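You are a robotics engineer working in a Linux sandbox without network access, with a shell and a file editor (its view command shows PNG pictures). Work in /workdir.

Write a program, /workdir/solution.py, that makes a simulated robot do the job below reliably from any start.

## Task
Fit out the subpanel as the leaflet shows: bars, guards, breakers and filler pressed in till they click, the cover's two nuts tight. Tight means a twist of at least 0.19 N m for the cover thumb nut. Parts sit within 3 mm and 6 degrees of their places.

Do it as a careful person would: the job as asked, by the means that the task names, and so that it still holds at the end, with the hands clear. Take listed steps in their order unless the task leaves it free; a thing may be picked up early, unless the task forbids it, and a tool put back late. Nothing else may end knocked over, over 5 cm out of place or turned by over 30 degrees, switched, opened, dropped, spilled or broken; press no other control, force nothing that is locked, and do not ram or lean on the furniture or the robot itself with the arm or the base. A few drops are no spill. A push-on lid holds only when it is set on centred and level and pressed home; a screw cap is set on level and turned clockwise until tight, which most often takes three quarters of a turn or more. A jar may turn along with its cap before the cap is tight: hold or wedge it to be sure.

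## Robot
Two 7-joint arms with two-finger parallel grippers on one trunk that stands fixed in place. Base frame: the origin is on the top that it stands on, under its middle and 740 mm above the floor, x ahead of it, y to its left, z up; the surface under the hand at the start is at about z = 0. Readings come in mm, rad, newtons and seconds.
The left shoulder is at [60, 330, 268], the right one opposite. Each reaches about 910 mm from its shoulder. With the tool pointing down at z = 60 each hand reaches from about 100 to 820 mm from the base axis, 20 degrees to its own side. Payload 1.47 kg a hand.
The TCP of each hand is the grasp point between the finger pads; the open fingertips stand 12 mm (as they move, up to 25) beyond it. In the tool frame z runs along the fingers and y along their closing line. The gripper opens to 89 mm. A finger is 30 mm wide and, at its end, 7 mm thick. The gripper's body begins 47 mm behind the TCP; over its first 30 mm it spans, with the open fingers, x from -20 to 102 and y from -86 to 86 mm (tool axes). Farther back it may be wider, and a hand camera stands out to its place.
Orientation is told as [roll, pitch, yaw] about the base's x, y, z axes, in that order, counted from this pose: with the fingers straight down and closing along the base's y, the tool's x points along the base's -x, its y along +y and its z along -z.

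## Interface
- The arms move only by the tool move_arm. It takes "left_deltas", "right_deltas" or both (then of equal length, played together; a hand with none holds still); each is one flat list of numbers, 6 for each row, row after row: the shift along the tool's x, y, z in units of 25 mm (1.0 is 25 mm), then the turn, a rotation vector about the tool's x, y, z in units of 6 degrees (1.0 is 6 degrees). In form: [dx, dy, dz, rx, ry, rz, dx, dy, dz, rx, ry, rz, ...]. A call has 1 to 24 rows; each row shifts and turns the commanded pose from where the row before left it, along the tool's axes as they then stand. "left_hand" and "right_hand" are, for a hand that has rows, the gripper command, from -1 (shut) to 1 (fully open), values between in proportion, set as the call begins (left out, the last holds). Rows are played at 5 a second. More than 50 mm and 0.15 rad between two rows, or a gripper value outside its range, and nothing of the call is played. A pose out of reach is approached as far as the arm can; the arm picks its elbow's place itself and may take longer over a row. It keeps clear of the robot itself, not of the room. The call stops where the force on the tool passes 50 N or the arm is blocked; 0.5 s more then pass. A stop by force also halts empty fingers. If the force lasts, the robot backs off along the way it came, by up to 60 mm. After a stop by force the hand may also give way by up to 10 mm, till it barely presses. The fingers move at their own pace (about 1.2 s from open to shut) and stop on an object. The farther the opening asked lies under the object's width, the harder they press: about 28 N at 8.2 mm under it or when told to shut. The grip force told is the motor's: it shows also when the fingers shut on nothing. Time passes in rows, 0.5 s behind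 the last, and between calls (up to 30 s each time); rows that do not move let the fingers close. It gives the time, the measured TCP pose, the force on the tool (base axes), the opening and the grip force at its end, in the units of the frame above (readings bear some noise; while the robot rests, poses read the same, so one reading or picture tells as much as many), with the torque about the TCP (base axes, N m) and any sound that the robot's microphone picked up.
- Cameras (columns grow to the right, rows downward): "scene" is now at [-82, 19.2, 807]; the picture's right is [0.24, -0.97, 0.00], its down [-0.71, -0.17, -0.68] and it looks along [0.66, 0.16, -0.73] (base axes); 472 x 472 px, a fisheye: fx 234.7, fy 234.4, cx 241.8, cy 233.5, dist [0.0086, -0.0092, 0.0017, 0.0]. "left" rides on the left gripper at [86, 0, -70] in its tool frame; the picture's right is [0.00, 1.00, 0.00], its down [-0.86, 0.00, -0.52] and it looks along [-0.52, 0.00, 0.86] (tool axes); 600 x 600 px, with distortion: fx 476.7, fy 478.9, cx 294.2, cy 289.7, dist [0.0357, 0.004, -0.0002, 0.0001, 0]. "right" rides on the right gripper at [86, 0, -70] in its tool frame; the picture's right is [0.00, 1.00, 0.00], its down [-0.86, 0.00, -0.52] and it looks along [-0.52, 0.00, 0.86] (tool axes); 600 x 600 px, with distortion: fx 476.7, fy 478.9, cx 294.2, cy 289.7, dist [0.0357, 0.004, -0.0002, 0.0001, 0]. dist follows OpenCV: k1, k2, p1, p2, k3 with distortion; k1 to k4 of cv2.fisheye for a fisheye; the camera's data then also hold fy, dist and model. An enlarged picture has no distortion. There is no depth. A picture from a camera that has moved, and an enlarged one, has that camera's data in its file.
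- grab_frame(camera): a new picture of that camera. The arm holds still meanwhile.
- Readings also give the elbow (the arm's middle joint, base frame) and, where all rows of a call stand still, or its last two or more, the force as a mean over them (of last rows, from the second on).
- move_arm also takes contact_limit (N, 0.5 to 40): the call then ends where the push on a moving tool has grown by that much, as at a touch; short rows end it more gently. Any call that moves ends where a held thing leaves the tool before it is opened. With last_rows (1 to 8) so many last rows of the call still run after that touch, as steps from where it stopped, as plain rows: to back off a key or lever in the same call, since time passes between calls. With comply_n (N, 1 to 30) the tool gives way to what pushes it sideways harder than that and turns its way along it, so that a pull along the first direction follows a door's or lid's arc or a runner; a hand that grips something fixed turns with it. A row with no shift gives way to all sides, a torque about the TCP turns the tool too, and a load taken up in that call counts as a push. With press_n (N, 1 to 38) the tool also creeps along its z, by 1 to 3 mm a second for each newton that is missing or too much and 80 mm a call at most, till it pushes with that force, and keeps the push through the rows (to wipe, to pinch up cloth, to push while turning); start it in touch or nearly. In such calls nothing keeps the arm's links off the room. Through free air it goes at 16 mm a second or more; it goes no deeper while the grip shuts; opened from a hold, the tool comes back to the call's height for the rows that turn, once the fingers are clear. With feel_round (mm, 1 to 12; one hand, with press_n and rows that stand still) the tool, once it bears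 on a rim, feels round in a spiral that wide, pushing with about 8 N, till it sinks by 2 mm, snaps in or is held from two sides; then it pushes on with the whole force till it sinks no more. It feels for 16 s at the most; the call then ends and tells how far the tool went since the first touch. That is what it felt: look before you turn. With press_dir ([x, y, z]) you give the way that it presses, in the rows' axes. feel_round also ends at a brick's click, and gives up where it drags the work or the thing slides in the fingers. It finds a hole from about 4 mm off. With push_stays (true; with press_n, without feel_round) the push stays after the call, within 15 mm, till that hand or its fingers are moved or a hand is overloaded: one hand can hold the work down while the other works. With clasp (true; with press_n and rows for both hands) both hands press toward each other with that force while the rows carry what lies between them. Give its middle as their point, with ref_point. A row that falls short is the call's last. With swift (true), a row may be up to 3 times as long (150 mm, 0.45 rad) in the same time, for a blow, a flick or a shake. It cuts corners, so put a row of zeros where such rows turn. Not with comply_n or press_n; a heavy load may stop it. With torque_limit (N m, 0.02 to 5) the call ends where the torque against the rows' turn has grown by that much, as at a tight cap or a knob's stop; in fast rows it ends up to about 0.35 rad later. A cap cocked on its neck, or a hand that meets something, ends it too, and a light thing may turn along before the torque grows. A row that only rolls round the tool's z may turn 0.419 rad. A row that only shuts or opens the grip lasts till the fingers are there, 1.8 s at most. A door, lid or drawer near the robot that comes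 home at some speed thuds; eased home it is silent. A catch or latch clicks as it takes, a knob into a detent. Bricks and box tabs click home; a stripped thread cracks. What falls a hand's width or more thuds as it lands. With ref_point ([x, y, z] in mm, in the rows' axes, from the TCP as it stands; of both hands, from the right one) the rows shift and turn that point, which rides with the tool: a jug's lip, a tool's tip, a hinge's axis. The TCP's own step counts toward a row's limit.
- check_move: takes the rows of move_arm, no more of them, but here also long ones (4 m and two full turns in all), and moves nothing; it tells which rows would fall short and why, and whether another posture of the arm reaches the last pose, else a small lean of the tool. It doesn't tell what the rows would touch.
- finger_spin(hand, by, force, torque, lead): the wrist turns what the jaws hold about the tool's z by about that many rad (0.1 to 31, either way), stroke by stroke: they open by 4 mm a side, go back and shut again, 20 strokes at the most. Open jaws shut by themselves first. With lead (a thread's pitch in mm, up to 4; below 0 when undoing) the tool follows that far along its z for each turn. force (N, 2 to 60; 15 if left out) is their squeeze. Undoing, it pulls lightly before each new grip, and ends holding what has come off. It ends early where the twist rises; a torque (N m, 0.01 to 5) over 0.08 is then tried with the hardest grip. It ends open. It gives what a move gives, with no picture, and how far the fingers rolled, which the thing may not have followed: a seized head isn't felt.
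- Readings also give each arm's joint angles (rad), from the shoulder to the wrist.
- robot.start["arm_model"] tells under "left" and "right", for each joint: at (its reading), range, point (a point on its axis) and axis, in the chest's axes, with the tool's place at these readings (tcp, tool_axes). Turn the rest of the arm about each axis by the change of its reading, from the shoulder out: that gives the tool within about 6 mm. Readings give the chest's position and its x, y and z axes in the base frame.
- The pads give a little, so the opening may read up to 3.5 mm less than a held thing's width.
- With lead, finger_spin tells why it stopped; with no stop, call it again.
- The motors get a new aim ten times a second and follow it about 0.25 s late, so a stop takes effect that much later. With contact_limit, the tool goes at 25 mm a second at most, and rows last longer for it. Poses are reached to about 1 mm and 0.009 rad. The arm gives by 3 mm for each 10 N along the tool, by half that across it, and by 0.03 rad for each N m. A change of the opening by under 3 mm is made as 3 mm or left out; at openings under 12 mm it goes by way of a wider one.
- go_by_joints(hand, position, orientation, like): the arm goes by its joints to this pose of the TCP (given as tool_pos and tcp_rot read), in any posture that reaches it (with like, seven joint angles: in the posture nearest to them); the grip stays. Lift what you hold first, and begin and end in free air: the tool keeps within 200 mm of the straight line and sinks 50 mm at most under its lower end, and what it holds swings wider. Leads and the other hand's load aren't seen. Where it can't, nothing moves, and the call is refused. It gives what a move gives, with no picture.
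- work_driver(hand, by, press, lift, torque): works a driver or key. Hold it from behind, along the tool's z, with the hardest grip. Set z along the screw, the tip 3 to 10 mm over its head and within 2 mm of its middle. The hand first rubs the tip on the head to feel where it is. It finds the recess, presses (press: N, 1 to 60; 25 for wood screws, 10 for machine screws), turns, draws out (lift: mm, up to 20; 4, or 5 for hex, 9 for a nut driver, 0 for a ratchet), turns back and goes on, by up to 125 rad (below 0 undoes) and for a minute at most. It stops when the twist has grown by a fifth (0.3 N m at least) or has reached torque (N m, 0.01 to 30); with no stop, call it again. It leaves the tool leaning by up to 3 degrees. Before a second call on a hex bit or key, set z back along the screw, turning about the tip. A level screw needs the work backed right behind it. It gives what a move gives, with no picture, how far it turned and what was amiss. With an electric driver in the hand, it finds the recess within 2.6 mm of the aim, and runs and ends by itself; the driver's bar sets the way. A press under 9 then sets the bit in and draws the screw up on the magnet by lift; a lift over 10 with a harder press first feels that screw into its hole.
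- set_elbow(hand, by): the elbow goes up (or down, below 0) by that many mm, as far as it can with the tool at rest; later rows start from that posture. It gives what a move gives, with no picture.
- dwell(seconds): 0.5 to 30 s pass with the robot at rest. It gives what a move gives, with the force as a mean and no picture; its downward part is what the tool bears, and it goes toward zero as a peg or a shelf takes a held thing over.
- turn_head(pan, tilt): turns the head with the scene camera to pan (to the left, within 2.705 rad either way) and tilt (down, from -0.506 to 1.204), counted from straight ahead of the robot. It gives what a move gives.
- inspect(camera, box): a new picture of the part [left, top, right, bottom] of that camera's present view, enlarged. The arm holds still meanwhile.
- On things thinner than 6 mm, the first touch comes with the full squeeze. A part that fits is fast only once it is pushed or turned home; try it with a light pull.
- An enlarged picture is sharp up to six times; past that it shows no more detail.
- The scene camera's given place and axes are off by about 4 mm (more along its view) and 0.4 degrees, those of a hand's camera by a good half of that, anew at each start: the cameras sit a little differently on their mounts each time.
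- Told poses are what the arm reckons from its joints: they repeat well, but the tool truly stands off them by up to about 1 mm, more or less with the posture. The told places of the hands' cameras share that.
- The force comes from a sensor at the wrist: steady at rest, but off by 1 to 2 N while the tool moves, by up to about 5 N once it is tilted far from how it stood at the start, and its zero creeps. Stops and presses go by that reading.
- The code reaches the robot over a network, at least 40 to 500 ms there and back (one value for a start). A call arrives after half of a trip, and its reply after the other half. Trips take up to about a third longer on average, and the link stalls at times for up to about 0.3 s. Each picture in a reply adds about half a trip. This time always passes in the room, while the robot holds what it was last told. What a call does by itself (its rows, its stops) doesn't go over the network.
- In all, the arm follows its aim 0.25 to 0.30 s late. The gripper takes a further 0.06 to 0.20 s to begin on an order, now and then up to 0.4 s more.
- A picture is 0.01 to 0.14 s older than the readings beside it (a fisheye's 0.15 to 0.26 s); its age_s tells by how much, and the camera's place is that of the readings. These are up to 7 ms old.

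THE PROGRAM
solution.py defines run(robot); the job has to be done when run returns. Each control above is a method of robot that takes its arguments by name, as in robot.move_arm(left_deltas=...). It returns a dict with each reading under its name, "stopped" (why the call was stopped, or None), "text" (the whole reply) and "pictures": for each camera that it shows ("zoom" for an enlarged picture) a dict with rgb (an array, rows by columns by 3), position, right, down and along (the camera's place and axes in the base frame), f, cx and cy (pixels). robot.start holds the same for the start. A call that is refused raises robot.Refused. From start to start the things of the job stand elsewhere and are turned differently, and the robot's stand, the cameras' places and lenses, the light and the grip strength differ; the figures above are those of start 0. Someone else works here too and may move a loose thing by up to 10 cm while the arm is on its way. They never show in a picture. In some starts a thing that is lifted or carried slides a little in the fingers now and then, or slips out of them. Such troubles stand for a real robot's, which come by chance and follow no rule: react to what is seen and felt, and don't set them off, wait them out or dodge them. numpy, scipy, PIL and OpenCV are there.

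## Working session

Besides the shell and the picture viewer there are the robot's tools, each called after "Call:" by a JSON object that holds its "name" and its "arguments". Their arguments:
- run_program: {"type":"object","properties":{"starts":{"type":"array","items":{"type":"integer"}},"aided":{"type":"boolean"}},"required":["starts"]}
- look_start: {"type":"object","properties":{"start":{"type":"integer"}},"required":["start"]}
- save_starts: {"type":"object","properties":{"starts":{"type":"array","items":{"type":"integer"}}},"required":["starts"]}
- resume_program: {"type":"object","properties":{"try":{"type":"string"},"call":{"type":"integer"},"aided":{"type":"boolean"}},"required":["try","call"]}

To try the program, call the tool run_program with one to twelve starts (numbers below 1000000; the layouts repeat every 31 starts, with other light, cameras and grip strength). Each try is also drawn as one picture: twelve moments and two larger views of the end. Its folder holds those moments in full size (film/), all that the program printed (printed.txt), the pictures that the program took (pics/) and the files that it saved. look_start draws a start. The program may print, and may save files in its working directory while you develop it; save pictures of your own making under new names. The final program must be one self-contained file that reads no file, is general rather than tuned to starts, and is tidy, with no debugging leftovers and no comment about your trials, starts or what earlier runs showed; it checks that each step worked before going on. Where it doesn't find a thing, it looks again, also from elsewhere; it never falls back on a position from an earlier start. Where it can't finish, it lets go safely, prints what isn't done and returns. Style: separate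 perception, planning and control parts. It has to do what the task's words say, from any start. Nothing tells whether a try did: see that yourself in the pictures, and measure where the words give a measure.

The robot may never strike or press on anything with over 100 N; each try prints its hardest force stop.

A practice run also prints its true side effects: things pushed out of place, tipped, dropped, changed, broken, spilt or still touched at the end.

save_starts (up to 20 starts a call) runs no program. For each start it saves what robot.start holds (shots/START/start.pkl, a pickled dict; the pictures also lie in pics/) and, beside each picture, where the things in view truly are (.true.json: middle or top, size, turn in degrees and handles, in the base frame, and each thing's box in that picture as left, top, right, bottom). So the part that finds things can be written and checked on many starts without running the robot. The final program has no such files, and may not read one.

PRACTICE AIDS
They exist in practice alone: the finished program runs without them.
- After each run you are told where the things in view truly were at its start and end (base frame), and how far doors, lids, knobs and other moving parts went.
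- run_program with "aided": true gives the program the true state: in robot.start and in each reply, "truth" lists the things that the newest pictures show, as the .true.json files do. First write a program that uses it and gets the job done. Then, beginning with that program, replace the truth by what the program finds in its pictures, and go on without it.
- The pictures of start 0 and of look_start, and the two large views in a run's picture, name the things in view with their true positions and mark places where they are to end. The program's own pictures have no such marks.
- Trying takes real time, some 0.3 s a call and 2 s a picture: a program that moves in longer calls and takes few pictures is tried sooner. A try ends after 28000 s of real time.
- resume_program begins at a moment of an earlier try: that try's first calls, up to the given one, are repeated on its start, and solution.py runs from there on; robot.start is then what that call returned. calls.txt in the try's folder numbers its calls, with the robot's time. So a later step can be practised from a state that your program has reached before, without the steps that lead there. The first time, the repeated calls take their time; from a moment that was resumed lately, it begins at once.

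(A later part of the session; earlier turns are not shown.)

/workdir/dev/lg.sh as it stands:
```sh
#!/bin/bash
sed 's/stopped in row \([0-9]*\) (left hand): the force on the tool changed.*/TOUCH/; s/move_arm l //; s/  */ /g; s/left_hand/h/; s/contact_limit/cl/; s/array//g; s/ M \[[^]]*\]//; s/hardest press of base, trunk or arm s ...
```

```bash
cd /workdir; cp -r src src_bak8; sed -n 12,40p dev/hook.py; cat dev/drops.py; ls runs | tail -30; free -m
```

```text
def six(T): return np.append(T[:3,3],rotvec(T)/DEG)
class Spy:
    def __init__(s,r): s._r=r; s.start=r.start; s.Refused=r.Refused
    def __getattr__(s,name):
        f=getattr(s._r,name)
        def g(**k):
            _G['n']+=1
            if time.time()-_G['t0']>LIMIT: raise TimeUp()
            t0=time.time()
            try: rep=f(**k)
            except s._r.Refused as e: LOG('  REFUSED',name,str(e)[:150],{a:np.array(v) for a,v in k.items() if a in('position','like')},[a.joints for a in _G['job'].body.arms.values() if a.side==k.get('hand')]); raise
            e=_G.setdefault('T',{}).setdefault(name,[0,0]); e[0]+=1; e[1]+=time.time()-t0
            _G['clock']=rep.get('clock',_G['clock'])
            t=rep.get('truth')
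            if t:
                _G['truth']=t['things'] if isinstance(t,dict) else t
                _G.setdefault('all',{}).update({(o['name'],tuple(o['centre'])):o for o in _G['truth']})
            side=k.get('hand') or ('left' if 'left_deltas' in k else 'right')
            if name=='check_move':
                if 'every row' not in rep['text'] and 'another posture' not in rep['text']: LOG('  check',rep['text'][:200].replace('\n',' '))
            elif name!='inspect':
                extra={a:v for a,v in rep.items() if not a.startswith(('left_','right_','chest','head','stop')) and 'joints allow' not in a and a not in('text','pictures','truth','clock','arm_model') and v is not None}
                opts={a:v for a,v in k.items() if not a.endswith('deltas') and a not in('hand','position','orientation','like','press_dir')}
                if opts or extra or rep['stopped'] or norm(np.array(rep[side+'_ft_force']))>6:
                    LOG('  ',name,side[0],{a:round(v,2) if isinstance(v,float) else v for a,v in opts.items()},'p',np.array(rep[side+'_tool_pos']),'F',np.array(rep[side+'_ft_force']),'M',np.array(rep[side+'_torque']),'w',rep[side+'_width'],extra or '',(rep['stopped'] or '')[:90])
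            return rep
        return g
def draw_match(tag,match):
    views=list({id(t[0]):t[0] for t in match.terms}.values())
from lib import *
import re
def drop_sets():
    out=[]
    for run in sorted(glob.glob('/workdir/runs/034_start*')):
        fs=sorted(glob.glob(run+'/k*_drop.pkl')); log=open(run+'/log.txt').read()
        ds=[(int(n),k) for n,k in re.findall(r'\[(\d+) [^\]]*\] FORCED DROP ([a-z ]+?) \[',log)]
        for (n,k),(m,_) in zip(ds,ds[1:]+[(9999,0)]):
            mine=[f for f in fs if n<int(os.path.basename(f)[1:5])<m]
            if mine: out.append((run[-2:]+'_%d'%n,KINDS[k],mine))
    return out
029_start42
029_start43
029_start44
030_start19
031_start35
032_start35
034_start45
034_start46
034_start47
034_start48
034_start49
034_start50
034_start51
034_start56
034_start63
034_start66
034_start71
034_start72
035_start158
035_start52
035_start53
035_start54
035_start55
035_start57
035_start58
035_start59
035_start60
035_start61
035_start62
035_start64
               total        used        free      shared  buff/cache   available
Mem:            3984         352        3663          13         185        3632
Swap:              0           0           0
```

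```bash
cd /workdir; dev/lg.sh 035_start55 | tail -60 | cut -c1-260
```

```text
[614 1006s 3469] in hand red breaker [-0.8 0.19 -0.3 0.27 -0.01 -0.37] sup 0.72 seen 130 [0.05 0.09 0.18]
[615 1007s 3473] {'cl': 8} p [579.3 412.9 38.8] F [ 0.1 0.2 -1.4] w 71.9 
[616 1009s 3480] {'cl': 3} p [579.3 412. 34.4] F [-0.1 0.1 0.1] w 71.9 TOUCH
[616 1009s 3480] TOUCH True [-0.39 -1.07 4.54] True
[617 1010s 3483] {'h': 0.93} p [579.2 412. 34.4] F [ 0.1 0.1 -0.6] w 86.4 
[618 1011s 3487] STEP red breaker in bay 5
[620 1011s 3490] MOVE red breaker left from [584. 396. 36.5] r0 final lean 0>0 w 42/56 to [329.42 48.63 19. ]
[622 1016s 3499] {'h': 0.26} p [579.2 412.3 149.5] F [ 0.2 0.2 -0.7] w 56.3 
[626 1024s 3523] {'cl': 8} p [584.2 396. 105.1] F [ 0.6 -0.1 -0.2] w 56.3 
[627 1024s 3524] pregrasp red breaker 6 merit 0.66 moved [ 0.27 -1.55 1.1 ] 2.1
[627 1024s 3524] pregrasp red breaker 20 merit 0.66 moved [ 0.27 -1.55 1.1 ] 2.1
[627 1024s 3524] pregrasp red breaker 3 merit 0.59 moved [-0.07 0.03 0.08] 0.2
[629 1028s 3532] {'cl': 8} p [584.2 394.4 70.9] F [ 0.2 0.1 -0.5] w 56.3 
[630 1029s 3536] {'h': -0.33} p [584.3 394.4 71.2] F [ 0.2 0.1 -0.3] w 42.0 
[635 1038s 3569] {'cl': 8} p [329.2 48.4 167. ] F [ 0.2 -0.1 -1.8] w 42.0 
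[636 1038s 3570] in hand red breaker [ 0.43 0.15 2.27 0.35 -0.24 -0.18] sup 0.73 seen 116 [0.06 0.07 0.32]
[636 1038s 3571] box fit [ 0.05 -0.93 0.13 4.3 -0.36 0.16] sup 0.68 seen 858
[636 1038s 3571] SHORT 17
[640 1047s 3601] {'cl': 10} p [329.5 47.1 109.3] F [ 0.1 -2.9 -0.3] w 42.0 
[640 1047s 3601] TOUCH False [-0.2 -0.79 0.75] False
[641 1048s 3604] {'h': 0.08} p [329. 48.1 108.1] F [ 0. 0. -0.5] w 48.4 
[643 1051s 3611] {'h': -1.0} p [328.8 48.3 147.1] F [ 0. -0.1 -0.7] w 0.0 
[645 1056s 3625] {'cl': 4} p [331.9 47.1 115.5] F [-0.1 0.2 -0.2] w 0.0 TOUCH
[645 1056s 3625] TOUCH True [-0.03 -0.18 1.59] False
[646 1057s 3630] {} p [331.8 47.3 115.3] F [0. 1.1 9.9] w 0.0 
[647 1059s 3634] {} p [332.9 47.2 115.1] F [-0.3 1.2 21.7] w 0.0 
[648 1060s 3638] {} p [331.2 47.3 114.1] F [-2.7 -0.4 29. ] w 0.0 {'heard': 'snap'} 
[650 1062s 3646] STEP ground fault breaker in bay 7
[652 1062s 3657] MOVE ground fault breaker left from [458.63 483.69 12. ] r1 rest 0 lean -23>67 w 72/86 to [568. 444. 0.]
[653 1066s 3665] {'h': 0.93} p [331.3 47.9 128.6] F [ 0.1 0.1 -0.8] w 85.3 
[656 1072s 3680] {'cl': 8} p [458.9 479.8 52.8] F [ 0.1 -0.1 -0.5] w 85.3 
[657 1072s 3682] pregrasp ground fault breaker 6 merit 0.73 moved [-0.44 2.32 1.31] 2.8
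[657 1072s 3682] pregrasp ground fault breaker 20 merit 0.73 moved [-0.44 2.33 1.31] 2.8
[657 1072s 3682] pregrasp ground fault breaker 3 merit 0.67 moved [-0.01 0.06 0.03] 0.1
[659 1075s 3690] {'cl': 8} p [458.8 481.5 31.5] F [ 0.2 0. -0.7] w 85.3 
[660 1076s 3694] {'h': 0.35} p [458.9 481.6 31.7] F [0.4 0.1 0. ] w 71.9 
[662 1078s 3704] REFUSED go_by_joints it found no way there; nothing moved {'position': ([568. , 462.18, 122.24]), 'like': ([-0.64, 0.84, 0. , 1.4 , 0.86, 1.76, -2.44])} [([-0.47, 0.13, -0.06, 2.21, 0.43, 1.02, 0.87])]
[666 1088s 3740] {'cl': 8} p [567.5 462.1 43.8] F [-0.1 -0.1 -1.6] w 71.9 
[667 1088s 3741] in hand ground fault breaker [ 0.05 0.17 0.07 0.06 0.04 -0.34] sup 0.70 seen 142 [0.05 0.09 0.17]
[668 1089s 3746] {'cl': 8} p [568.6 461. 37.9] F [ 0. 0.1 -1.5] w 71.9 
[669 1091s 3751] {'cl': 3} p [568.6 461.8 33.8] F [-0.1 0.1 -0.2] w 71.9 TOUCH
[669 1091s 3752] TOUCH True [ 0.42 -0.46 4.57] True
[670 1092s 3756] {'h': 0.93} p [568.6 461.8 33.7] F [ 0.1 0.2 -0.6] w 86.4 
[671 1093s 3759] STEP ground fault breaker in bay 7
[673 1093s 3762] MOVE ground fault breaker left from [568. 444. 36.5] r0 final lean 0>0 w 42/56 to [329.45 -2.17 19. ]
[675 1097s 3770] {'h': 0.26} p [567.8 461.8 148.6] F [ 0.1 0.2 -0.6] w 56.3 
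[679 1105s 3792] {'cl': 8} p [567.8 449. 104.9] F [ 0.1 0. -0.8] w 56.3 
[680 1105s 3794] pregrasp ground fault breaker 6 merit 0.68 moved [ 0.36 -1.11 1.4 ] 1.9
[680 1105s 3794] pregrasp ground fault breaker 20 merit 0.68 moved [ 0.37 -1.11 1.4 ] 1.9
[680 1105s 3794] pregrasp ground fault breaker 3 merit 0.60 moved [-0.05 0.1 0.2 ] 0.3
[682 1109s 3803] {'cl': 8} p [569. 447.7 71.1] F [ 0.2 0.1 -0.6] w 56.3 
[683 1110s 3807] {'h': -0.33} p [568.9 447.7 71.1] F [ 0.3 0.3 -0.4] w 42.0 
[686 1116s 3828] go_by_joints l {} p [549.7 312.9 242.1] F [ 0.6 -7. -0.7] w 30.4 {'heard': 'thud'} stopped : the held thing left the tool
[686 1116s 3828] MISS [220.25 320.07 42.95] F [ 0.6 -7. -0.7] clock: 1115.5 | left_tool_pos: [549.7, 312.9, 242.1] | left_tcp_rot: [0.101, 0.016, -2.293] | left_ft_force: [0.6, -7.0, -0.7] | left_torque: [0.69, 0.01, 0.1] | left_width: 30.4 | left_grip_force: 
[687 1116s 3830] {'h': -0.33} p [550. 320.3 243. ] F [ 0.2 0. -0.7] w 30.4 
[687 1116s 3830] PRINT ground fault breaker in bay 7: the part slipped out of the fingers
[688 1120s 3842] {'h': 1.0} p [550. 320.6 242.9] F [ 0.1 0. -0.7] w 88.7 
[691 1122s 3853] identify -0.11 filler rest 3 [699.37 322.35]
[692 1122s 3861] identify -0.02 neutral bar rest 2 [668.32 316.15]
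[692 1122s 3861] reviewed [549.7 312.9 242.1] [] []
```

```bash
cd /workdir; for r in runs/0[23]*; do [ -f $r/log.txt ] && dev/lg.sh $(basename $r) | grep -A12 "left the tool" | grep -E "stopped : the held|reviewed|searched" | grep -v PRINT | sed "s/^/$(basename $r) /" | cut -c1-330; done | head -90
```

```text
029_start33 [412 811s 2586] reviewed [332.8 86.4 131.4] [('nut', 0, ([376.09, 199.59, 7. ]))] [('neutral bar', [396.0, 70.0, 44.0], 0), ('ground bar', [264.0, -25.0, 44.0], 0), ('lug guard', [396.0, -20.0, 48.0], 0), ('lug guard', [396.0, -65.0, 48.0], 0), ('main breaker', [330.0, 86.0, 56.0], 0), ('cover thumb nut', [376.0, 199
029_start36 [305 517s 1828] go_by_joints l {} p [236.8 620.8 102. ] F [ 0.5 -0.1 -0.4] w 60.0 stopped : the held thing left the tool
029_start36 [311 522s 1855] reviewed [237.3 620.9 102.3] [('ground fault breaker', 1, ([276.75, 478.64, 12. ])), ('nut', 0, ([374.97, 723.5 , 7. ])), ('main breaker', 1, ([269.26, 628.13, 25. ]))] [('main breaker', [270.0, 629.0, 25.0], 90), ('ground fault breaker', [277.0, 480.0, 12.0], 90), ('cover thumb nut', [374.0, 724.0, 7
029_start36 [412 672s 2323] reviewed [432.6 621.7 158.9] [('blue breaker', 1, ([535.86, 688.94, 12. ])), ('nut', 0, ([373.16, 723.72, 7. ])), ('blue breaker', 1, ([426.06, 625.67, 12. ]))] [('blue-handled breaker', [427.0, 626.0, 12.0], 90), ('red-handled breaker', [416.0, 488.0, 12.0], 90), ('blue-handled breaker', [537.0, 689.
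029_start36 [517 830s 2829] reviewed [411.5 488.3 122.3] [('ground fault breaker', 1, ([275.74, 479.97, 12. ])), ('red breaker', 1, ([411.57, 493.01, 12. ]))] [('neutral bar', [396.0, 320.0, 44.0], 0), ('main breaker', [330.0, 336.0, 55.0], 0), ('red-handled breaker', [413.0, 493.0, 12.0], 90), ('ground fault breaker', [277.0, 4
029_start38 [574 961s 3410] go_by_joints l {} p [337.1 0.2 220.6] F [-0.6 -0.7 0. ] w 0.0 {'press': '58 N'} stopped : the held thing left the tool
029_start38 [578 967s 3439] reviewed [337.8 1.4 220.7] [] [('lug guard', [396.0, -70.0, 48.0], 0), ('main breaker', [330.0, 36.0, 55.0], 0), ('blue-handled breaker', [296.0, -46.0, 50.0], 55)]
029_start38 [618 1032s 3724] reviewed [647.2 281.1 222.1] [] []
029_start38 [735 1187s 4326] go_by_joints l {} p [341.2 -72.2 220.7] F [-0.8 -0.5 0.1] w 0.0 {'press': '58 N'} stopped : the held thing left the tool
029_start38 [739 1194s 4350] reviewed [343. -71.2 220.8] [] [('ground bar', [264.0, -75.0, 44.0], 0), ('lug guard', [396.0, -70.0, 48.0], 0), ('lug guard', [396.0, -115.0, 48.0], 0), ('main breaker', [330.0, 36.0, 55.0], 0), ('blue-handled breaker', [332.0, -62.0, 51.0], 49), ('blue-handled breaker', [354.0, -125.0, 53.0], 63)]
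029_start42 [330 542s 1786] reviewed [331.8 335.3 130.7] [('nut', 0, ([283.94, 443.85, 7. ])), ('ground fault breaker', 1, ([475.38, 324.46, 12. ])), ('nut', 0, ([185.22, 304.79, 7. ]))] [('neutral bar', [396.0, 320.0, 44.0], 0), ('ground bar', [264.0, 225.0, 44.0], 0), ('lug guard', [396.0, 185.0, 48.0], 0), ('lug guard', [396.
029_start43 [82 222s 755] reviewed [417. 754.2 105.4] [('blue breaker', 1, ([398.28, 592.67, 12. ])), ('blue breaker', 1, ([524.67, 696.02, 12. ])), ('red breaker', 1, ([359.42, 709.36, 12. ])), ('ground bar', 3, ([492.79, 771.2 , 8.45]))] [('ground bar', [492.0, 772.0, 8.0], 180), ('blue-handled breaker', [524.0, 697.0, 12.0], 
029_start43 [366 828s 2612] go_by_joints l {} p [378.4 360.5 244.6] F [ 0.2 -0.4 -0.8] w 0.0 {'heard': 'thud'} stopped : the held thing left the tool
029_start43 [370 836s 2635] reviewed [378.8 360.6 244.7] [] []
029_start43 [669 1630s 5290] go_by_joints l {} p [486.4 483.8 259.5] F [-0.2 1.9 -1.7] w 0.0 {'heard': 'thud'} stopped : the held thing left the tool
034_start45 [188 407s 1481] reviewed [610.3 664.7 193.3] [('neutral bar', 2, ([631.67, 652.87, 50. ]))] [('neutral bar', [632.0, 652.0, 50.0], 90)]
034_start48 [348 658s 2404] go_by_joints l {} p [315.1 -85.6 202.7] F [0.1 1.2 0.1] w 29.6 {'heard': 'thud'} stopped : the held thing left the tool
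034_start48 [352 664s 2426] reviewed [315.1 -85.6 202.7] [] [('neutral bar', [396.0, -80.0, 44.0], 0), ('ground bar', [264.0, -175.0, 44.0], 0), ('lug guard', [396.0, -170.0, 48.0], 0), ('main breaker', [307.0, -75.0, 63.0], 12)]
034_start48 [545 1078s 3697] reviewed [567.2 189.9 152.8] [('blue breaker', 0, ([565.02, 184.8 , 36.5 ]))] [('blue-handled breaker', [566.0, 186.0, 37.0], 0)]
034_start50 [440 726s 2777] reviewed [599.5 203.5 196. ] [('blue breaker', 1, ([616.71, 186.73, 12. ]))] [('blue-handled breaker', [617.0, 187.0, 12.0], 90)]
034_start50 [593 972s 3540] reviewed [488.6 207.3 168.9] [('nut', 0, ([544.54, 281.8 , 7. ])), ('red breaker', 2, ([497.73, 247.67, 12. ]))] [('red-handled breaker', [497.0, 248.0, 12.0], 90), ('cover thumb nut', [545.0, 282.0, 7.0], 0)]
034_start63 [742 1407s 5013] reviewed [259.3 475.3 131. ] [('filler', 0, ([141.2 , 390.66, 9. ]))] [('subpanel cover', [330.0, 360.0, 77.0], 0), ('neutral bar', [396.0, 420.0, 44.0], 0), ('ground bar', [264.0, 325.0, 44.0], 0), ('main breaker', [330.0, 436.0, 55.0], 0), ('blue-handled breaker', [330.0, 322.0, 55.0], 0), ('red-ha
034_start66 [734 1400s 4977] go_by_joints l {} p [156.2 698.6 147.9] F [2.2 0.7 1.2] w 11.6 {'heard': 'thud'} stopped : the held thing left the tool
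034_start66 [739 1405s 4997] reviewed [156.2 698.6 147.9] [('nut', 0, ([226.43, 731.51, 7. ]))] [('cover thumb nut', [20.0, 812.0, 88.0], 0)]
034_start72 [376 685s 2445] reviewed [265.8 324.7 104.8] [] [('ground bar', [264.0, 317.0, 46.0], 3)]
034_start72 [634 1141s 3935] reviewed [325.3 767.3 162.2] [('red breaker', 1, ([449.89, 738.75, 12. ])), ('blue breaker', 1, ([426.98, 841.35, 12. ])), ('nut', 0, ([320.89, 870.88, 7. ])), ('blue breaker', 2, ([252.78, 833.53, 12. ]))] [('blue-handled breaker', [253.0, 833.0, 12.0], 90), ('red-handled breaker', [449.0, 737.0, 12
035_start158 [366 612s 2240] reviewed [617.6 394. 179.2] [('main breaker', 0, ([605.72, 396.22, 36.5 ]))] [('main breaker', [604.0, 398.0, 37.0], 0)]
035_start158 [778 1424s 5074] reviewed [242.5 246.7 125.6] [('filler', 0, ([145.7 , 121.32, 9. ])), ('nut', 0, ([241.57, 275.15, 7. ]))] [('filler plate', [144.0, 121.0, 9.0], 0), ('cover thumb nut', [240.0, 274.0, 7.0], 0)]
035_start53 [257 517s 1780] go_by_joints l {} p [435.5 35.6 139.5] F [-5.4 -4.5 -2.1] w 10.1 stopped : the held thing left the tool
035_start53 [263 524s 1812] reviewed [435.5 35.6 139.5] [('blue breaker', 1, ([409.81, 87.91, 12. ])), ('guard', 0, ([492.84, 165.33, 9.5 ]))] [('neutral bar', [396.0, -80.0, 44.0], 0), ('lug guard', [492.0, 163.0, 11.0], 90), ('blue-handled breaker', [410.0, 88.0, 12.0], 90)]
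035_start53 [1175 1888s 6998] go_by_joints l {} p [309. 63.8 123.5] F [ 0.1 1.3 -0.8] w 9.5 {'heard': 'thud'} stopped : the held thing left the tool
035_start53 [1181 1905s 7064] reviewed [ 398.2 -217.2 92.5] [] [('neutral bar', [396.0, -80.0, 44.0], 0), ('ground bar', [264.0, -175.0, 44.0], 0)]
035_start53 [1267 2047s 7559] reviewed [632.5 171.2 200.8] [('main breaker', 2, ([591.45, 230.44, 25. ]))] [('main breaker', [592.0, 231.0, 25.0], 90)]
035_start54 [376 660s 2390] go_by_joints l {} p [330.9 322.6 199.8] F [0.1 0.9 0.3] w 29.6 {'heard': 'thud'} stopped : the held thing left the tool
035_start54 [380 666s 2417] reviewed [330.9 322.6 199.8] [] [('neutral bar', [396.0, 420.0, 44.0], 0), ('ground bar', [264.0, 325.0, 44.0], 0), ('lug guard', [396.0, 330.0, 48.0], 0), ('lug guard', [396.0, 285.0, 48.0], 0), ('main breaker', [330.0, 436.0, 55.0], 0), ('blue-handled breaker', [330.0, 398.0, 55.0], 0), ('blue-handl
035_start54 [390 691s 2537] searched blue breaker 1 [330.9 322.6 199.8]
035_start55 [335 568s 2015] reviewed [506.8 354. 163.4] [('red breaker', 1, ([393.06, 361.88, 12. ])), ('nut', 0, ([483.78, 255.72, 7. ])), ('main breaker', 1, ([524.46, 356.53, 25. ]))] [('main breaker', [525.0, 357.0, 25.0], 90), ('red-handled breaker', [394.0, 362.0, 12.0], 90), ('cover thumb nut', [484.0, 256.0, 7.0], 0)]
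035_start55 [375 629s 2213] reviewed [584.4 395.2 163. ] [('main breaker', 0, ([592.94, 392.2 , 36.5 ]))] [('main breaker', [593.0, 394.0, 37.0], 0)]
035_start55 [442 731s 2560] reviewed [583.2 512.5 200.8] [('blue breaker', 0, ([557.7 , 538.61, 36.5 ]))] [('blue-handled breaker', [557.0, 540.0, 37.0], 0)]
035_start55 [686 1116s 3828] go_by_joints l {} p [549.7 312.9 242.1] F [ 0.6 -7. -0.7] w 30.4 {'heard': 'thud'} stopped : the held thing left the tool
035_start55 [692 1122s 3861] reviewed [549.7 312.9 242.1] [] []
035_start57 [69 159s 585] go_by_joints l {} p [477.8 289. 120.5] F [ 0.1 -0.6 -0.2] w 4.4 stopped : the held thing left the tool
035_start57 [75 166s 614] reviewed [477.8 289. 120.5] [('main breaker', 1, ([466.23, 419.03, 25. ])), ('ground bar', 1, ([502.35, 325.2 , 6.5 ]))] [('ground bar', [501.0, 326.0, 7.0], 90), ('main breaker', [466.0, 419.0, 25.0], 90), ('subpanel leaflet', [634.0, 280.0, 133.0], 0)]
035_start57 [465 850s 2800] go_by_joints l {} p [414.3 291.7 177.1] F [ 0.3 -1.3 0.3] w 29.6 stopped : the held thing left the tool
035_start57 [469 857s 2822] reviewed [414.3 291.7 177.1] [] [('neutral bar', [396.0, 320.0, 44.0], 0), ('lug guard', [396.0, 230.0, 48.0], 0), ('lug guard', [396.0, 185.0, 48.0], 0), ('main breaker', [330.0, 336.0, 55.0], 0), ('blue-handled breaker', [330.0, 298.0, 55.0], 0)]
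035_start57 [482 916s 3022] searched blue breaker 1 [414.3 291.7 177.1]
035_start57 [562 1054s 3445] go_by_joints l {} p [435.8 670.5 118. ] F [ 0.1 -0.4 0. ] w 60.4 stopped : the held thing left the tool
035_start57 [567 1060s 3467] reviewed [435.8 670.5 118. ] [('nut', 0, ([410.64, 772.19, 7. ])), ('red breaker', 1, ([457. , 518.34, 12. ]))] [('red-handled breaker', [457.0, 518.0, 12.0], 90), ('cover thumb nut', [410.0, 771.0, 7.0], 0)]
035_start57 [657 1206s 3932] reviewed [456.5 667.2 151.6] [('nut', 0, ([410.47, 771.49, 7. ])), ('red breaker', 0, ([438.69, 664.09, 36.5 ]))] [('red-handled breaker', [438.0, 664.0, 37.0], 0), ('cover thumb nut', [410.0, 771.0, 7.0], 0)]
035_start57 [831 1684s 5493] reviewed [261. 373.5 127.5] [] [('subpanel cover', [330.0, 260.0, 77.0], 0), ('neutral bar', [396.0, 320.0, 44.0], 0), ('ground bar', [264.0, 225.0, 44.0], 0), ('main breaker', [330.0, 336.0, 55.0], 0), ('blue-handled breaker', [330.0, 298.0, 55.0], 0), ('red-handled breaker', [330.0, 247.0, 55.0], 0
035_start57 [845 1716s 5600] searched nut 1 [261. 373.5 127.5]
035_start61 [224 484s 1590] reviewed [157.1 446.6 126.7] [('red breaker', 1, ([255.01, 335.95, 12. ])), ('main breaker', 1, ([290.39, 460.38, 25. ])), ('neutral bar', 1, ([151.51, 437.56, 6.5 ]))] [('neutral bar', [151.0, 438.0, 7.0], 90), ('main breaker', [290.0, 462.0, 25.0], 90), ('red-handled breaker', [255.0, 337.0, 12.0], 
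035_start61 [434 824s 2679] reviewed [583.9 415.9 164.5] [('ground fault breaker', 1, ([472.23, 444.4 , 12. ])), ('filler', 0, ([646.78, 313.16, 9. ])), ('blue breaker', 0, ([590.9 , 411.06, 36.5 ]))] [('blue-handled breaker', [592.0, 412.0, 37.0], 0), ('ground fault breaker', [474.0, 444.0, 12.0], 90), ('filler plate', [648.0, 
035_start61 [903 1842s 5974] reviewed [666.4 335.2 166. ] [('filler', 0, ([671.42, 326.57, 9. ]))] [('filler plate', [672.0, 327.0, 9.0], 0)]
```

```bash
cd /workdir; dev/lg.sh 034_start66 | awk -F'[][ ]' '$2>=722 && $2<=760' | cut -c1-250; ls runs/034_start66 | grep -v -E "^(k|o|s)[0-9]"; cat runs/034_start66/printed.txt | tail -5
```

```text
[722 1380s 4932] MOVE nut left from [ 20.89 811.31 7. ] r0 final lean 0>0 w 24/38 to [208.73 526.76 70. ]
[724 1384s 4938] {'h': -0.15} p [336.1 293.4 133.4] F [1.1 0. 0.4] w 37.6 
[728 1392s 4955] {'cl': 8} p [ 21.4 811.2 48.9] F [0.9 0.4 0.4] w 37.6 
[729 1392s 4956] pregrasp nut [-0.02 1.07 0.1 0. 0.01 -0. ] sup 0.75 seen 21
[731 1394s 4962] {'cl': 8} p [ 21.3 812.1 28.9] F [1.1 0.2 0.5] w 37.6 
[732 1396s 4966] {'h': -0.73} p [ 21.3 812.1 29.1] F [ 1.2 -0.2 0.6] w 23.6 
[734 1400s 4977] go_by_joints l {} p [156.2 698.6 147.9] F [2.2 0.7 1.2] w 11.6 {'heard': 'thud'} stopped : the held thing left the tool
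[734 1400s 4977] MISS [-69.97 214.76 3.04] F [2.2 0.7 1.2] clock: 1399.5 | left_tool_pos: [156.2, 698.6, 147.9] | left_tcp_rot: [-0.007, 0.089, 2.613] | left_ft_force: [2.2, 0.7, 1.2] | left_torque: [-0.13, 0.26, -0.01] | left_width: 11.6 | left_grip
[735 1400s 4978] {'h': -0.73} p [151.1 701.1 148.5] F [1.3 0.1 0.4] w 11.6 
[735 1400s 4978] PRINT near nut: the part slipped out of the fingers
[736 1404s 4989] {'h': 1.0} p [151.1 701.1 148.4] F [1.3 0. 0.4] w 88.3 
[739 1405s 4997] identify 0.60 nut rest 0 [220.77 728.56]
[739 1405s 4997] reviewed [156.2 698.6 147.9] [('nut', 0, ([226.43, 731.51, 7. ]))] [('cover thumb nut', [20.0, 812.0, 88.0], 0)]
[739 1405s 4997] STEP near nut
[741 1405s 5000] MOVE nut left from [226.43 731.51 7. ] r0 final lean 0>0 w 24/38 to [208.73 526.76 70. ]
[742 1409s 5006] {'h': -0.15} p [119. 698.3 235.5] F [1.1 0. 1.2] w 38.4 
[745 1415s 5019] {'cl': 8} p [226.8 731.6 48.6] F [ 1.4 -0.1 0.4] w 38.4 
[746 1415s 5020] pregrasp nut [-2.49 0.61 0.21 -0. -0. 0. ] sup 0.43 seen 21
[746 1415s 5020] pregrasp nut [ 4.08 0.63 -1. -0. -0.01 0. ] sup 0.55 seen 21
[748 1417s 5026] {'cl': 8} p [231. 731.9 28.3] F [1. 0. 0.4] w 38.4 
[749 1419s 5031] {'h': -0.73} p [230.9 731.8 28.2] F [ 1.1 -0.1 0.5] w 22.0 
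[752 1424s 5050] {'cl': 8} p [247.2 438.2 141. ] F [0.9 0. 0. ] w 22.0 
[753 1426s 5055] {'h': 1.0} p [247.2 438.3 140.9] F [1.1 0. 0.6] w 88.3 
[754 1428s 5060] FORCED DROP nut [246.58 438.39 141.01]
E.npy
calls.txt
end.pkl
film
film.png
log.txt
pics
printed.txt
solution.py
FAILED ground bar Setback('giving up on the ground bar')
main breaker in bay 1: the part has moved
near nut: the part slipped out of the fingers
Not done: filler
left 1 failed [] calls 794 clock 1505.7 real 5267
```

```bash
cd /workdir; sed -n 1,3p runs/035_start55/calls.txt; sed -n 675,690p runs/035_start55/calls.txt | cut -c1-250
```

```text
1 1.3 s move_arm
2 2.9 s move_arm
3 5.7 s go_by_joints
675 1110.2 s move_arm
676 1112.8 s move_arm
677 1113.9 s go_by_joints
678 1115.5 s go_by_joints
679 1116.3 s move_arm
680 1120.3 s move_arm
681 1121.8 s go_by_joints
682 1121.9 s inspect
683 1122.3 s inspect
684 1124.2 s inspect
685 1129.6 s go_by_joints
686 1129.6 s inspect
687 1135.6 s go_by_joints
688 1135.6 s inspect
689 1142.6 s go_by_joints
690 1142.7 s inspect
```

```bash
cd /workdir; cat dev/mock.py dev/mockall.sh; cat dev/t_plan.py; cat dev/t_rum.py
```

```text
"""mock.py layout [seed] [slip=p] [slide=p] [move=p] [skip=n] [fresh]: the job's logic against a crude stand-in for the robot"""
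import sys,os; sys.path.insert(0,'/workdir/dev')
exec(open('/workdir/dev/lib.py').read())
args=dict(a.split('=') if '=' in a else (a,1) for a in sys.argv[2:]); L=sys.argv[1]
rng=np.random.default_rng(int(args.get('seed',0)))
TW,TP,_,D=load_state(f'/workdir/states/L{L}.pkl' if L.isdigit() else L)
START=pickle.load(open(f'/workdir/shots/{L if L.isdigit() else 3}/start.pkl','rb'))
out=f'/tmp/mock{os.path.basename(L)}_{args.get("seed",0)}'; os.system(f'rm -rf {out}; mkdir -p {out}'); os.chdir(out)
exec(open('/workdir/dev/hook.py').read())
if 'pics' not in args: draw_match=keep=lambda *a,**k:None
if 'extra' in args: exec(open(args['extra']).read())
UN=np.linalg.inv(TINTS)
def rgb_of(p): return np.exp((MAT+(np.array(PAINTS[p][0]) if p else 0))@UN)-8
@functools.cache
def polys(shape):
    out=[]
    for n,s in enumerate(shape.solids):
        for f in Shape._faces(s):
            out.append((n,f,s[np.abs(s@f[:3]+f[3])<1e-3]))
    return out
LIGHT=unit(np.array([0.35,0.55,0.75]))
def render(cam,f,c,items):
    N=900; k=1.5; f=f*k; c=(np.array(c)+.5)*k-.5
    u,v=np.meshgrid((np.arange(N,dtype='f4')-c[0])/f,(np.arange(N,dtype='f4')-c[1])/f); R=cam[:3,:3].astype('f4')
    dz=np.minimum(R[2,0]*u+R[2,1]*v+R[2,2],-1e-3); zb=-cam[2,3]/dz
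    x=cam[0,3]+zb*(R[0,0]*u+R[0,1]*v+R[0,2]); y=cam[1,3]+zb*(R[1,0]*u+R[1,1]*v+R[1,2])
    lo,hi=CELLS[TW.table].min(0)+10,CELLS[TW.table].max(0)-10
    im=np.where(((x>lo[0])&(x<hi[0])&(y>lo[1])&(y<hi[1]))[...,None],rgb_of(None),np.array([120,100,90])).astype('f4'); zb=zb+0.3
    for shape,paints,T in items:
        M=inverse(cam)@T
        for n,fa,pts in polys(shape):
            nn=M[:3,:3]@fa[:3]; p=apply(M,pts); d=nn@p[0]
            if d>=0 or p[:,2].min()<15: continue
            px=p[:,:2]/p[:,2:]*f+c; a=np.clip(np.floor(px.min(0)).astype(int),0,N); b=np.clip(np.ceil(px.max(0)).astype(int)+1,0,N)
            if (b<=a).any(): continue
            m=np.zeros((b[1]-a[1],b[0]-a[0]),'u1'); fill(m,px-a); sl=(slice(a[1],b[1]),slice(a[0],b[0]))
            z=d/np.minimum(nn[0]*u[sl]+nn[1]*v[sl]+nn[2],-1e-4); m=(m>0)&(z<zb[sl]); zb[sl][m]=z[m]
            sh=0.78+0.3*(T[:3,:3]@fa[:3])@LIGHT+0.006*(pts[:,2].mean()%23-11)
            if shape in (GROUND_BAR.shape,NEUTRAL_BAR.shape) and n: sh*=0.6
            im[sl][m]=rgb_of(paints[n])*sh
    im=cv2.resize(im,(600,600),interpolation=cv2.INTER_AREA)
    return np.clip(im+rng.normal(0,1,im.shape),0,255).astype('u1')
class Mock:
    class Refused(Exception): pass
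    def __init__(s):
        s.start=dict(START); s.start.update(D['start']); s.things=[Thing(t.kind,t.pose.copy(),t.loose) for t in TW.things]; s.box=TW.box.pose; s.steps=leaflet_steps(); s.clock=0
        s.a={}
        for side in ('left','right'):
            K=TP.arms[side]; T=tool_pose(START[side+'_tool_pos'],START[side+'_tcp_rot']); q=K.solve(T,np.array(START[side+'_joint angles']),20,False)[0][0]
            s.a[side]=dict(aim=T,tool=T,q=q,w=89.,F=0.,held=None,rel=None,K=K)
        s.turned=0; s.heard=None; s.hits=set(); s.events=Counter()
    def reply(s,stopped=None,**more):
        r=dict(stopped=stopped,text='',clock=s.clock,heard=s.heard,**more); s.heard=None; s.clock+=0.9
        for side,a in s.a.items(): r.update({side+'_tool_pos':a['tool'][:3,3].round(1).tolist(),side+'_tcp_rot':tool_angles(a['tool']),side+'_joint angles':a['q'].tolist(),side+'_width':round(a['w'],1),side+'_ft_force':[0,0,round(a['F'],1)],side+'_torque':[0,0,0]})
        return r
    def seat_of(s,th,T):
        for st in s.steps:
            if st.kind is th.kind:
                S=s.box@st.seat
                for tw in th.kind.twins:
                    if norm((S@tw-T)[:2,3])<3 and norm(rotvec(inverse(S@tw)@T))<(0.14 if th.kind is NUT else 0.06): return S@tw
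    def under(s,pts,but):
        """how deep these points are in something"""
        deep=max(0,-pts[:,2].min()); what='table'
        for t in s.things:
            if t is but or norm(t.middle[:2]-pts[:,:2]).min()>t.kind.radius: continue
            q=apply(inverse(t.pose),pts); q=q[((q>t.kind.shape.low)&(q<t.kind.shape.high)).all(1)]; q=q[t.kind.shape.holds(q,-0.4)] if len(q) else q
            if len(q):
                up=t.pose[2,:3]; d=next((d for d in np.arange(0.25,30,0.5) if not t.kind.shape.holds(q+d*up,-0.4).any()),30)
                if d>deep: deep,what=d,t
        return deep,what
    def contact(s,a,T):
        th=a['held']
        if th and not th.loose: return max(0,th.pose[2,3]-(T@a['rel'])[2,3]),None
        if th and (S:=s.seat_of(th,P:=T@a['rel'])) is not None and (d:=S[2,3]+(0 if th.kind is COVER or not th.loose else 6 if th.kind is NUT else 1.5)-P[2,3])>0: return d,(th,S)
        deep,what=s.under(apply(T,np.vstack(gripper_points(round(a['w']+0.5)))),th)
        for t in s.things if a['w']<3 else ():
            if t.kind in PARTS and norm((t.middle-T[:3,3])[:2])<8 and (S:=s.seat_of(t,t.pose)) is not None: return max(0,t.pose[2,3]+t.kind.shape.high[2]+fingertip(0)-T[2,3]),(t,S)
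        if deep>0.5: return deep,'gripper on '+(what if isinstance(what,str) else what.kind.name)
        if th:
            P=T@a['rel']; S=s.seat_of(th,P)
            if S is not None: return 0,None
            deep,what=s.under(apply(P,skin(th.kind)),th)
            return deep,None if what=='table' else 'load on '+what.kind.name
        return 0,None
    def drop(s,a,tumble):
        th=a['held']; a['held']=None; k=th.kind; S=s.seat_of(th,th.pose)
        if not th.loose: return
        if S is not None and th.pose[2,3]-S[2,3]<26: th.pose=raised(S,0 if k is COVER else 6 if k is NUT else 1.5); s.turned=0; return
        low=apply(th.pose,k.shape.corners)[:,2].min(); m=th.middle
        if low>6 and not tumble: SAY('MOCK let go high',k.name,low)
        if tumble and low>15 and k is not COVER: T=flat(*(m[:2]+rng.normal(0,20,2)),rng.uniform(0,7))@k.rests[rng.integers(min(3,len(k.rests)))]
        else:
            R=max(((r@inverse(tw)) for r in k.rests for tw in k.twins),key=lambda r:r[2,:3]@th.pose[2,:3]); M=th.pose@inverse(R); T=flat(*m[:2],heading(M[:,0]))@R
        for _ in range(200):
            if s.under(apply(raised(T,0.1),skin(k)),th)[0]<0.3 and s.under(apply(raised(T,3),skin(k)),th)[0]<0.3 and (np.abs(apply(inverse(s.box),apply(T,k.shape.corners))[:,:2])>(165,125)).any(1).all(): break
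            if not tumble: SAY('MOCK set down on something',k.name); break
            T=shift(*rng.normal(0,12,2))@T
        th.pose=T
    def hand(s,a,w):
        if a['held']:
            if w>a['w']+1: s.drop(a,False); a['w']=w
            return
        for t in s.things if w<a['w'] else ():
            if t.kind in PARTS+[COVER]:
                p=apply(inverse(a['tool'])@t.pose,fine(t.kind)); p=p[(np.abs(p[:,0])<PAD)&(p[:,2]<fingertip(min(89,np.ptp(p[:,1]),a['w']))-0.6)&(p[:,2]>-20)&(np.abs(p[:,1])<a['w']/2)]
                if len(p)>3 and np.ptp(p[:,1])>w:
                    p=apply(inverse(a['tool'])@t.pose,fine(t.kind))
                    for width in np.arange(a['w'],w,-0.5):
                        q=p[(np.abs(p[:,0])<PAD)&(p[:,2]<fingertip(width))&(p[:,2]>-20)&(np.abs(p[:,1])<a['w']/2)]
                        if len(q) and np.ptp(q[:,1])>=width:
                            a['held']=t; a['w']=width-0.3; a['rel']=shift(y=-(q[:,1].max()+q[:,1].min())/2)@inverse(a['tool'])@t.pose; t.pose=a['tool']@a['rel']
                            a['slip']=rng.uniform(30,500) if rng.random()<float(args.get('slip',0)) else 1e9; a['slide']=rng.uniform(30,300) if rng.random()<float(args.get('slide',0)) else 1e9
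                            return
        a['w']=w
    def go(s,a,T,limit):
        """one small step; gives why it stopped"""
        way=norm(T[:3,3]-a['aim'][:3,3]); a['aim']=T; out=np.append(unit(T[:2,3]-a['K'].base),0)*0
        deep,what=s.contact(a,T); a['F']=deep/GIVE; a['tool']=pose((out+Z)*deep)@T
        if isinstance(what,tuple) and what[0].kind not in (COVER,NUT) and a['F']>24 and what[0].loose:
            what[0].loose=False; what[0].pose=what[1]; s.heard='snap'; a['tool']=raised(a['tool'],-1.5)
        if isinstance(what,str) and (what,_G['n']) not in s.hits: s.hits.add((what,_G['n'])); SAY('MOCK HIT',what,'%.1f'%deep,T[:3,3],'guarded' if limit else 'UNGUARDED')
        if a['held'] and a['held'].loose:
            a['held'].pose=a['tool']@a['rel']; a['slip']-=way; a['slide']-=way
            if a['slide']<0 and not deep: a['slide']=1e9; a['rel']=about_pads(nudge(rng.normal(0,1,6)*(2,0,1.5,0,0.06,0)))@a['rel']; LOG('MOCK slide')
            if a['slip']<0 and (np.abs(apply(inverse(s.box),a['held'].middle)[:2])>(150,110)).any(): k=a['held']; s.drop(a,True); a['w']=max(0,a['w']-12); SAY('MOCK slip',k.kind.name,k.middle); return 'the held thing has left the tool'
        if limit and a['F']-a['F0']>limit: return 'the force on the tool changed by as much as was asked'
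        if a['F']>50: SAY('MOCK FORCE STOP'); a['aim']=a['tool']; a['F']=0; return 'the force on the tool passed 50 N'
    def poses(s,a,rows):
        T=a['aim']; out=[]
        for r in np.reshape(rows,(-1,6)): T=T@nudge(r*([25]*3+[6*DEG]*3)); out.append(T)
        return out
    def move_arm(s,contact_limit=None,**k):
        side='left' if 'left_deltas' in k else 'right'; a=s.a[side]; a['F0']=a['F']; rows=np.reshape(k[side+'_deltas'],(-1,6)); stop=None
        assert len(rows)<=24 and norm(rows[:,:3]).max()<=2 and norm(rows[:,3:]).max()*6*DEG<=0.15
        if side+'_hand' in k: s.hand(a,(k[side+'_hand']+1)*44.5); s.clock+=0.8
        for T in s.poses(a,rows):
            q,ok=a['K'].solve(T,a['q'],10,False)
            if not ok[0]: SAY('MOCK out of reach'); a['aim']=a['tool']; break
            a['q']=q[0]; A=a['aim']; d=np.append((inverse(A)@T)[:3,3],rotvec(inverse(A)@T)); s.clock+=max(0.2,norm(d[:3])/25*bool(contact_limit))
            n=max(1,math.ceil(norm(d[:3])/(12 if not s.contact(a,T)[0] else 0.7)))
            for j in range(1,n+1):
                stop=s.go(a,A@nudge(d*j/n),contact_limit)
                if stop: a['aim']=a['tool']; r=s.reply(stop); a['F']=0; return r
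        return s.reply()
    def check_move(s,**k):
        side='left' if 'left_deltas' in k else 'right'; a=s.a[side]; q=a['q']; good=True
        for T in s.poses(a,k[side+'_deltas']): q,ok=a['K'].solve(T,q,20,False); good&=ok[0]
        return dict(text='every row is in reach' if good else 'another posture')
    def go_by_joints(s,hand,position,orientation,like):
        a=s.a[hand]; T=tool_pose(position,orientation); q,ok=a['K'].solve(T,np.array(like),20,False); a['F0']=0
        if not ok[0]: raise s.Refused('no posture')
        if not a['held'] and rng.random()<float(args.get('move',0)):
            t=min([t for t in s.things if t.loose and t.on_mat],key=lambda t:norm(t.middle[:2]-T[:2,3]),default=None)
            if t and norm(t.middle[:2]-T[:2,3])<50 and T[2,3]<230:
                for _ in range(50):
                    P=pose(t.middle)@flat(*rng.uniform(-70,70,2),rng.normal(0,0.3))@pose(-t.middle)@t.pose; pts=apply(P,skin(t.kind))
                    if Relief(World([o for o in s.things if o is not t])).over(pts*(1,1,0),20).min()>=0 and TW.table[cells(pts)].all(): t.pose=P; SAY('MOCK moved',t.kind.name,t.middle); break
        s.clock+=1.2+np.abs(q[0]-a['q']).max()*1.1
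        for p in np.linspace(a['q'],q[0],3+int(np.abs(q[0]-a['q']).max()/0.06)):
            a['q']=p; stop=s.go(a,a['K'].forward(p)[0][0],None)
            if stop: a['aim']=a['tool']; return s.reply(stop)
        s.go(a,T,None); return s.reply()
    def finger_spin(s,hand,by,**k):
        a=s.a[hand]; t=min((t for t in s.things if t.kind is NUT),key=lambda t:norm(t.middle-a['tool'][:3,3])); S=s.seat_of(t,t.pose); s.clock+=60; a['w']=34
        if S is None or norm((t.middle-a['tool'][:3,3])[:2])>3: return s.reply(**{'fingers rolled':20})
        d=min(2.9,t.pose[2,3]-S[2,3]); t.pose=raised(t.pose,-d); a['aim']=a['tool']=raised(a['aim'],-d); t.loose=d>2.8
        return s.reply(None if t.loose else 'the twist at the wrist rose to the torque asked for',**{'fingers rolled':d*6.3})
    def inspect(s,camera,box):
        cam=s.a[camera]['tool']@CAMERA; k=600/(box[2]-box[0]); f=477*k; c=(np.array([294.2,289.7])-box[:2]+.5)*k-.5
        items=[(t.kind.shape,t.kind.paints,t.pose) for t in s.things]+[(finger_shape(round(a['w'])),['dark']*9,a['tool']) for a in [s.a[camera]]]
        return s.reply(pictures=dict(zoom=dict(rgb=render(cam,f,c,items),f=f,cx=c[0],cy=c[1],right=cam[:3,0],down=cam[:3,1],along=cam[:3,2],position=cam[:3,3])))
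@functools.cache
def fine(kind): return surface(kind.shape.solids,2.5)
SKEW=0
R=Mock()
if 'fresh' not in args:
    for a in D['arms']: D['arms'][a]=(np.eye(4),a=='left',np.eye(4))
    n=int(args.get('skip',0)); D['mats']={k:MAT for k in D['mats']}
    for st in leaflet_steps()[:n]:
        i=next(i for i,e in enumerate(D['things']) if e[0]==st.kind.name and e[2]); D['things'][i]=(st.kind.name,R.box@st.seat,False,True); R.things[i]=Thing(st.kind,R.box@st.seat,False); D['todo']-=1
    RESUME=base64.b64encode(zlib.compress(pickle.dumps(D)))
run(R)
print('MOCK END',L,'loose:',[t.kind.name for t in R.things if t.loose and t.kind is not COVER],'cpu %.0f'%time.process_time())
#!/bin/bash
# mockall.sh "options" layouts...
export OMP_NUM_THREADS=1 OPENBLAS_NUM_THREADS=1; o=$1; shift
for l in "$@"; do timeout 700 nice python3 -u /workdir/dev/mock.py $l $o > /workdir/mockout/$l.txt 2>&1; done
import sys; sys.path.insert(0,'/workdir/dev')
from lib import *
def posture(P,m,T,w,th):
    q,c=P.reach(m.side,T@m.grip.tool,Relief(w,th),m.opening); return '^' if abs(q[0,4])>1.8 else ''
def simulate(w,P,steps):
    out=[]; n=0
    for step in steps:
        c=w.of_kind(step.kind)
        if not c: out.append('no '+step.name); continue
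        th=min(c,key=lambda t:norm(t.middle-w.box.middle)); t0=time.process_time(); d=[]; at=th.middle
        for _ in range(5):
            m=next(P.moves(th,step),None)
            if m is None: d.append('FAIL(%d,%d r%d)'%(*th.middle[:2],th.kind.rest_of(th.pose))); break
            n+=1; a=('' if m.side=='left' else 'R')+posture(P,m,th.pose,w,th)
            if m.final: d.append(a+'F'+posture(P,m,m.goal,w,th)); break
            d.append('%s%d:%.0f>%.0f/w%.0f'%(a,th.kind.rest_of(m.goal),lean(th.pose@m.grip.tool),lean(m.goal@m.grip.tool),m.grip.width)); th.pose=m.goal
        th.pose=w.box.pose@step.seat; th.loose=False; w.clear|=(norm(CELLS-at[:2])<th.kind.radius*(0.8 if th.kind is COVER else 1))&w.table
        dt=time.process_time()-t0
        if d[-1]!='F' or len(d)>2 or dt>8 or '^' in d[0] or 'R' in d[0]: out.append(step.kind.name[:8].split()[0]+'['+' '.join(d)+']'+('%.0fs'%dt if dt>8 else ''))
    return out+['moves %d'%n]
if __name__=='__main__':
  for f in sys.argv[1:]:
    t0=time.process_time(); w,P,steps,_=load_state(f'states/L{f}.pkl' if f.isdigit() else f); print(f,*simulate(w,P,steps),'%.0fs'%(time.process_time()-t0),flush=True)
import sys; sys.path.insert(0,'/workdir/dev')
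from drops import *
def load_set(fs):
    vs=[load_view(f) for f in fs]; d=vs[-1][1]
    things=[Thing(KINDS[n],T,l) for n,T,l in d['things']]
    truth={}
    for v,e in vs: truth.update({(o['name'],tuple(o['centre'])):o for o in e['truth']})
    return [v for v,_ in vs],things,list(truth.values()),d
NAMES={'guard':'lug guard','blue breaker':'blue-handled breaker','red breaker':'red-handled breaker','filler':'filler plate','cover':'subpanel cover'}
def targets(kind,truth,things):
    out=[]
    for o in truth:
        if o['name']==NAMES.get(kind.name,kind.name) or kind is NUT and 'nut' in o['name']:
            c=np.array(o['centre'])
            if not any(t.kind is kind and norm(t.middle-c)<8 for t in things): out.append((c,o['tilt']))
    return out
def coarse(i):
    tag,kind,fs=S[i]; views,things,truth,d=load_set(fs); box=[t for t in things if t.kind is BOX][0]
    tg=[t for t in targets(kind,truth,things) if norm((t[0]-box.middle)[:2])<200]
    t0=time.process_time(); R=Rummage(views,world_of(things,views),kind,box.middle); t1=time.process_time(); G=R.guesses(30); t2=time.process_time()
    hits=[(k,int(norm(apply(T,kind.middle)-c)),int(math.degrees(math.acos(T[2,2]))-tilt)) for k,T in enumerate(G) for c,tilt in tg if norm(apply(T,kind.middle)-c)<12]
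    print(i,tag,kind.name,'%.0fs %.0fs'%(t1-t0,t2-t1),len(tg),hits[:5],flush=True)
    pickle.dump(G,open(f'/tmp/G{i}.pkl','wb'))
def world_of(things,views):
    w=World(things); w.mats={v.camera:Finder(v,MAT).mat for v in views}; return w
def fine(i):
    tag,kind,fs=S[i]; views,things,truth,d=load_set(fs); box=[t for t in things if t.kind is BOX][0]
    tg=[t for t in targets(kind,truth,things) if norm((t[0]-box.middle)[:2])<200]
    R=Rummage(views,world_of(things,views),kind,box.middle); G=pickle.load(open(f'/tmp/G{i}.pkl','rb')); t0=time.process_time(); out=[]
    for k,T in enumerate(G[:12]):
        m,T=R.rate(T,2*R.cell); e=min([(round(norm(apply(T,kind.middle)-c),1),int(math.degrees(math.acos(T[2,2]))-tilt)) for c,tilt in tg],default=None); out.append((m,k,e,np.array(R.last)))
    print(i,tag,kind.name,'%.0fs'%(time.process_time()-t0))
    for o in sorted(out,key=first,reverse=True)[:5]: print('    %.2f'%o[0],o[1],'%.1f %d'%(o[2] or (99,0)),o[3],flush=True)
def full(i,cached=False):
    tag,kind,fs=S[i]; views,things,truth,d=load_set(fs); box=[t for t in things if t.kind is BOX][0]
    tg=[t for t in targets(kind,truth,things) if norm((t[0]-box.middle)[:2])<200]; t0=time.process_time()
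    R=Rummage(views,world_of(things,views),kind,box.middle)
    G=pickle.load(open(f'/tmp/G{i}.pkl','rb'))[:16] if cached else R.guesses(16); pickle.dump(G,open(f'/tmp/G{i}.pkl','wb'))
    m,T=R.best(G); R.rate(T,1); pickle.dump((m,T),open(f'/tmp/B{i}.pkl','wb'))
    e=min([(round(norm(apply(T,kind.middle)-c),1),int(math.degrees(math.acos(T[2,2]))-tilt)) for c,tilt in tg],default=None)
    print(i,tag,kind.name,'%.0fs merit %.2f'%(time.process_time()-t0,m),'%.1f %d'%(e or (99,0)),np.array(R.last),flush=True)
def again(i): full(i,True)
S=drop_sets()
if __name__=='__main__':
    for i in sys.argv[2:]: globals()[sys.argv[1]](int(i))
```

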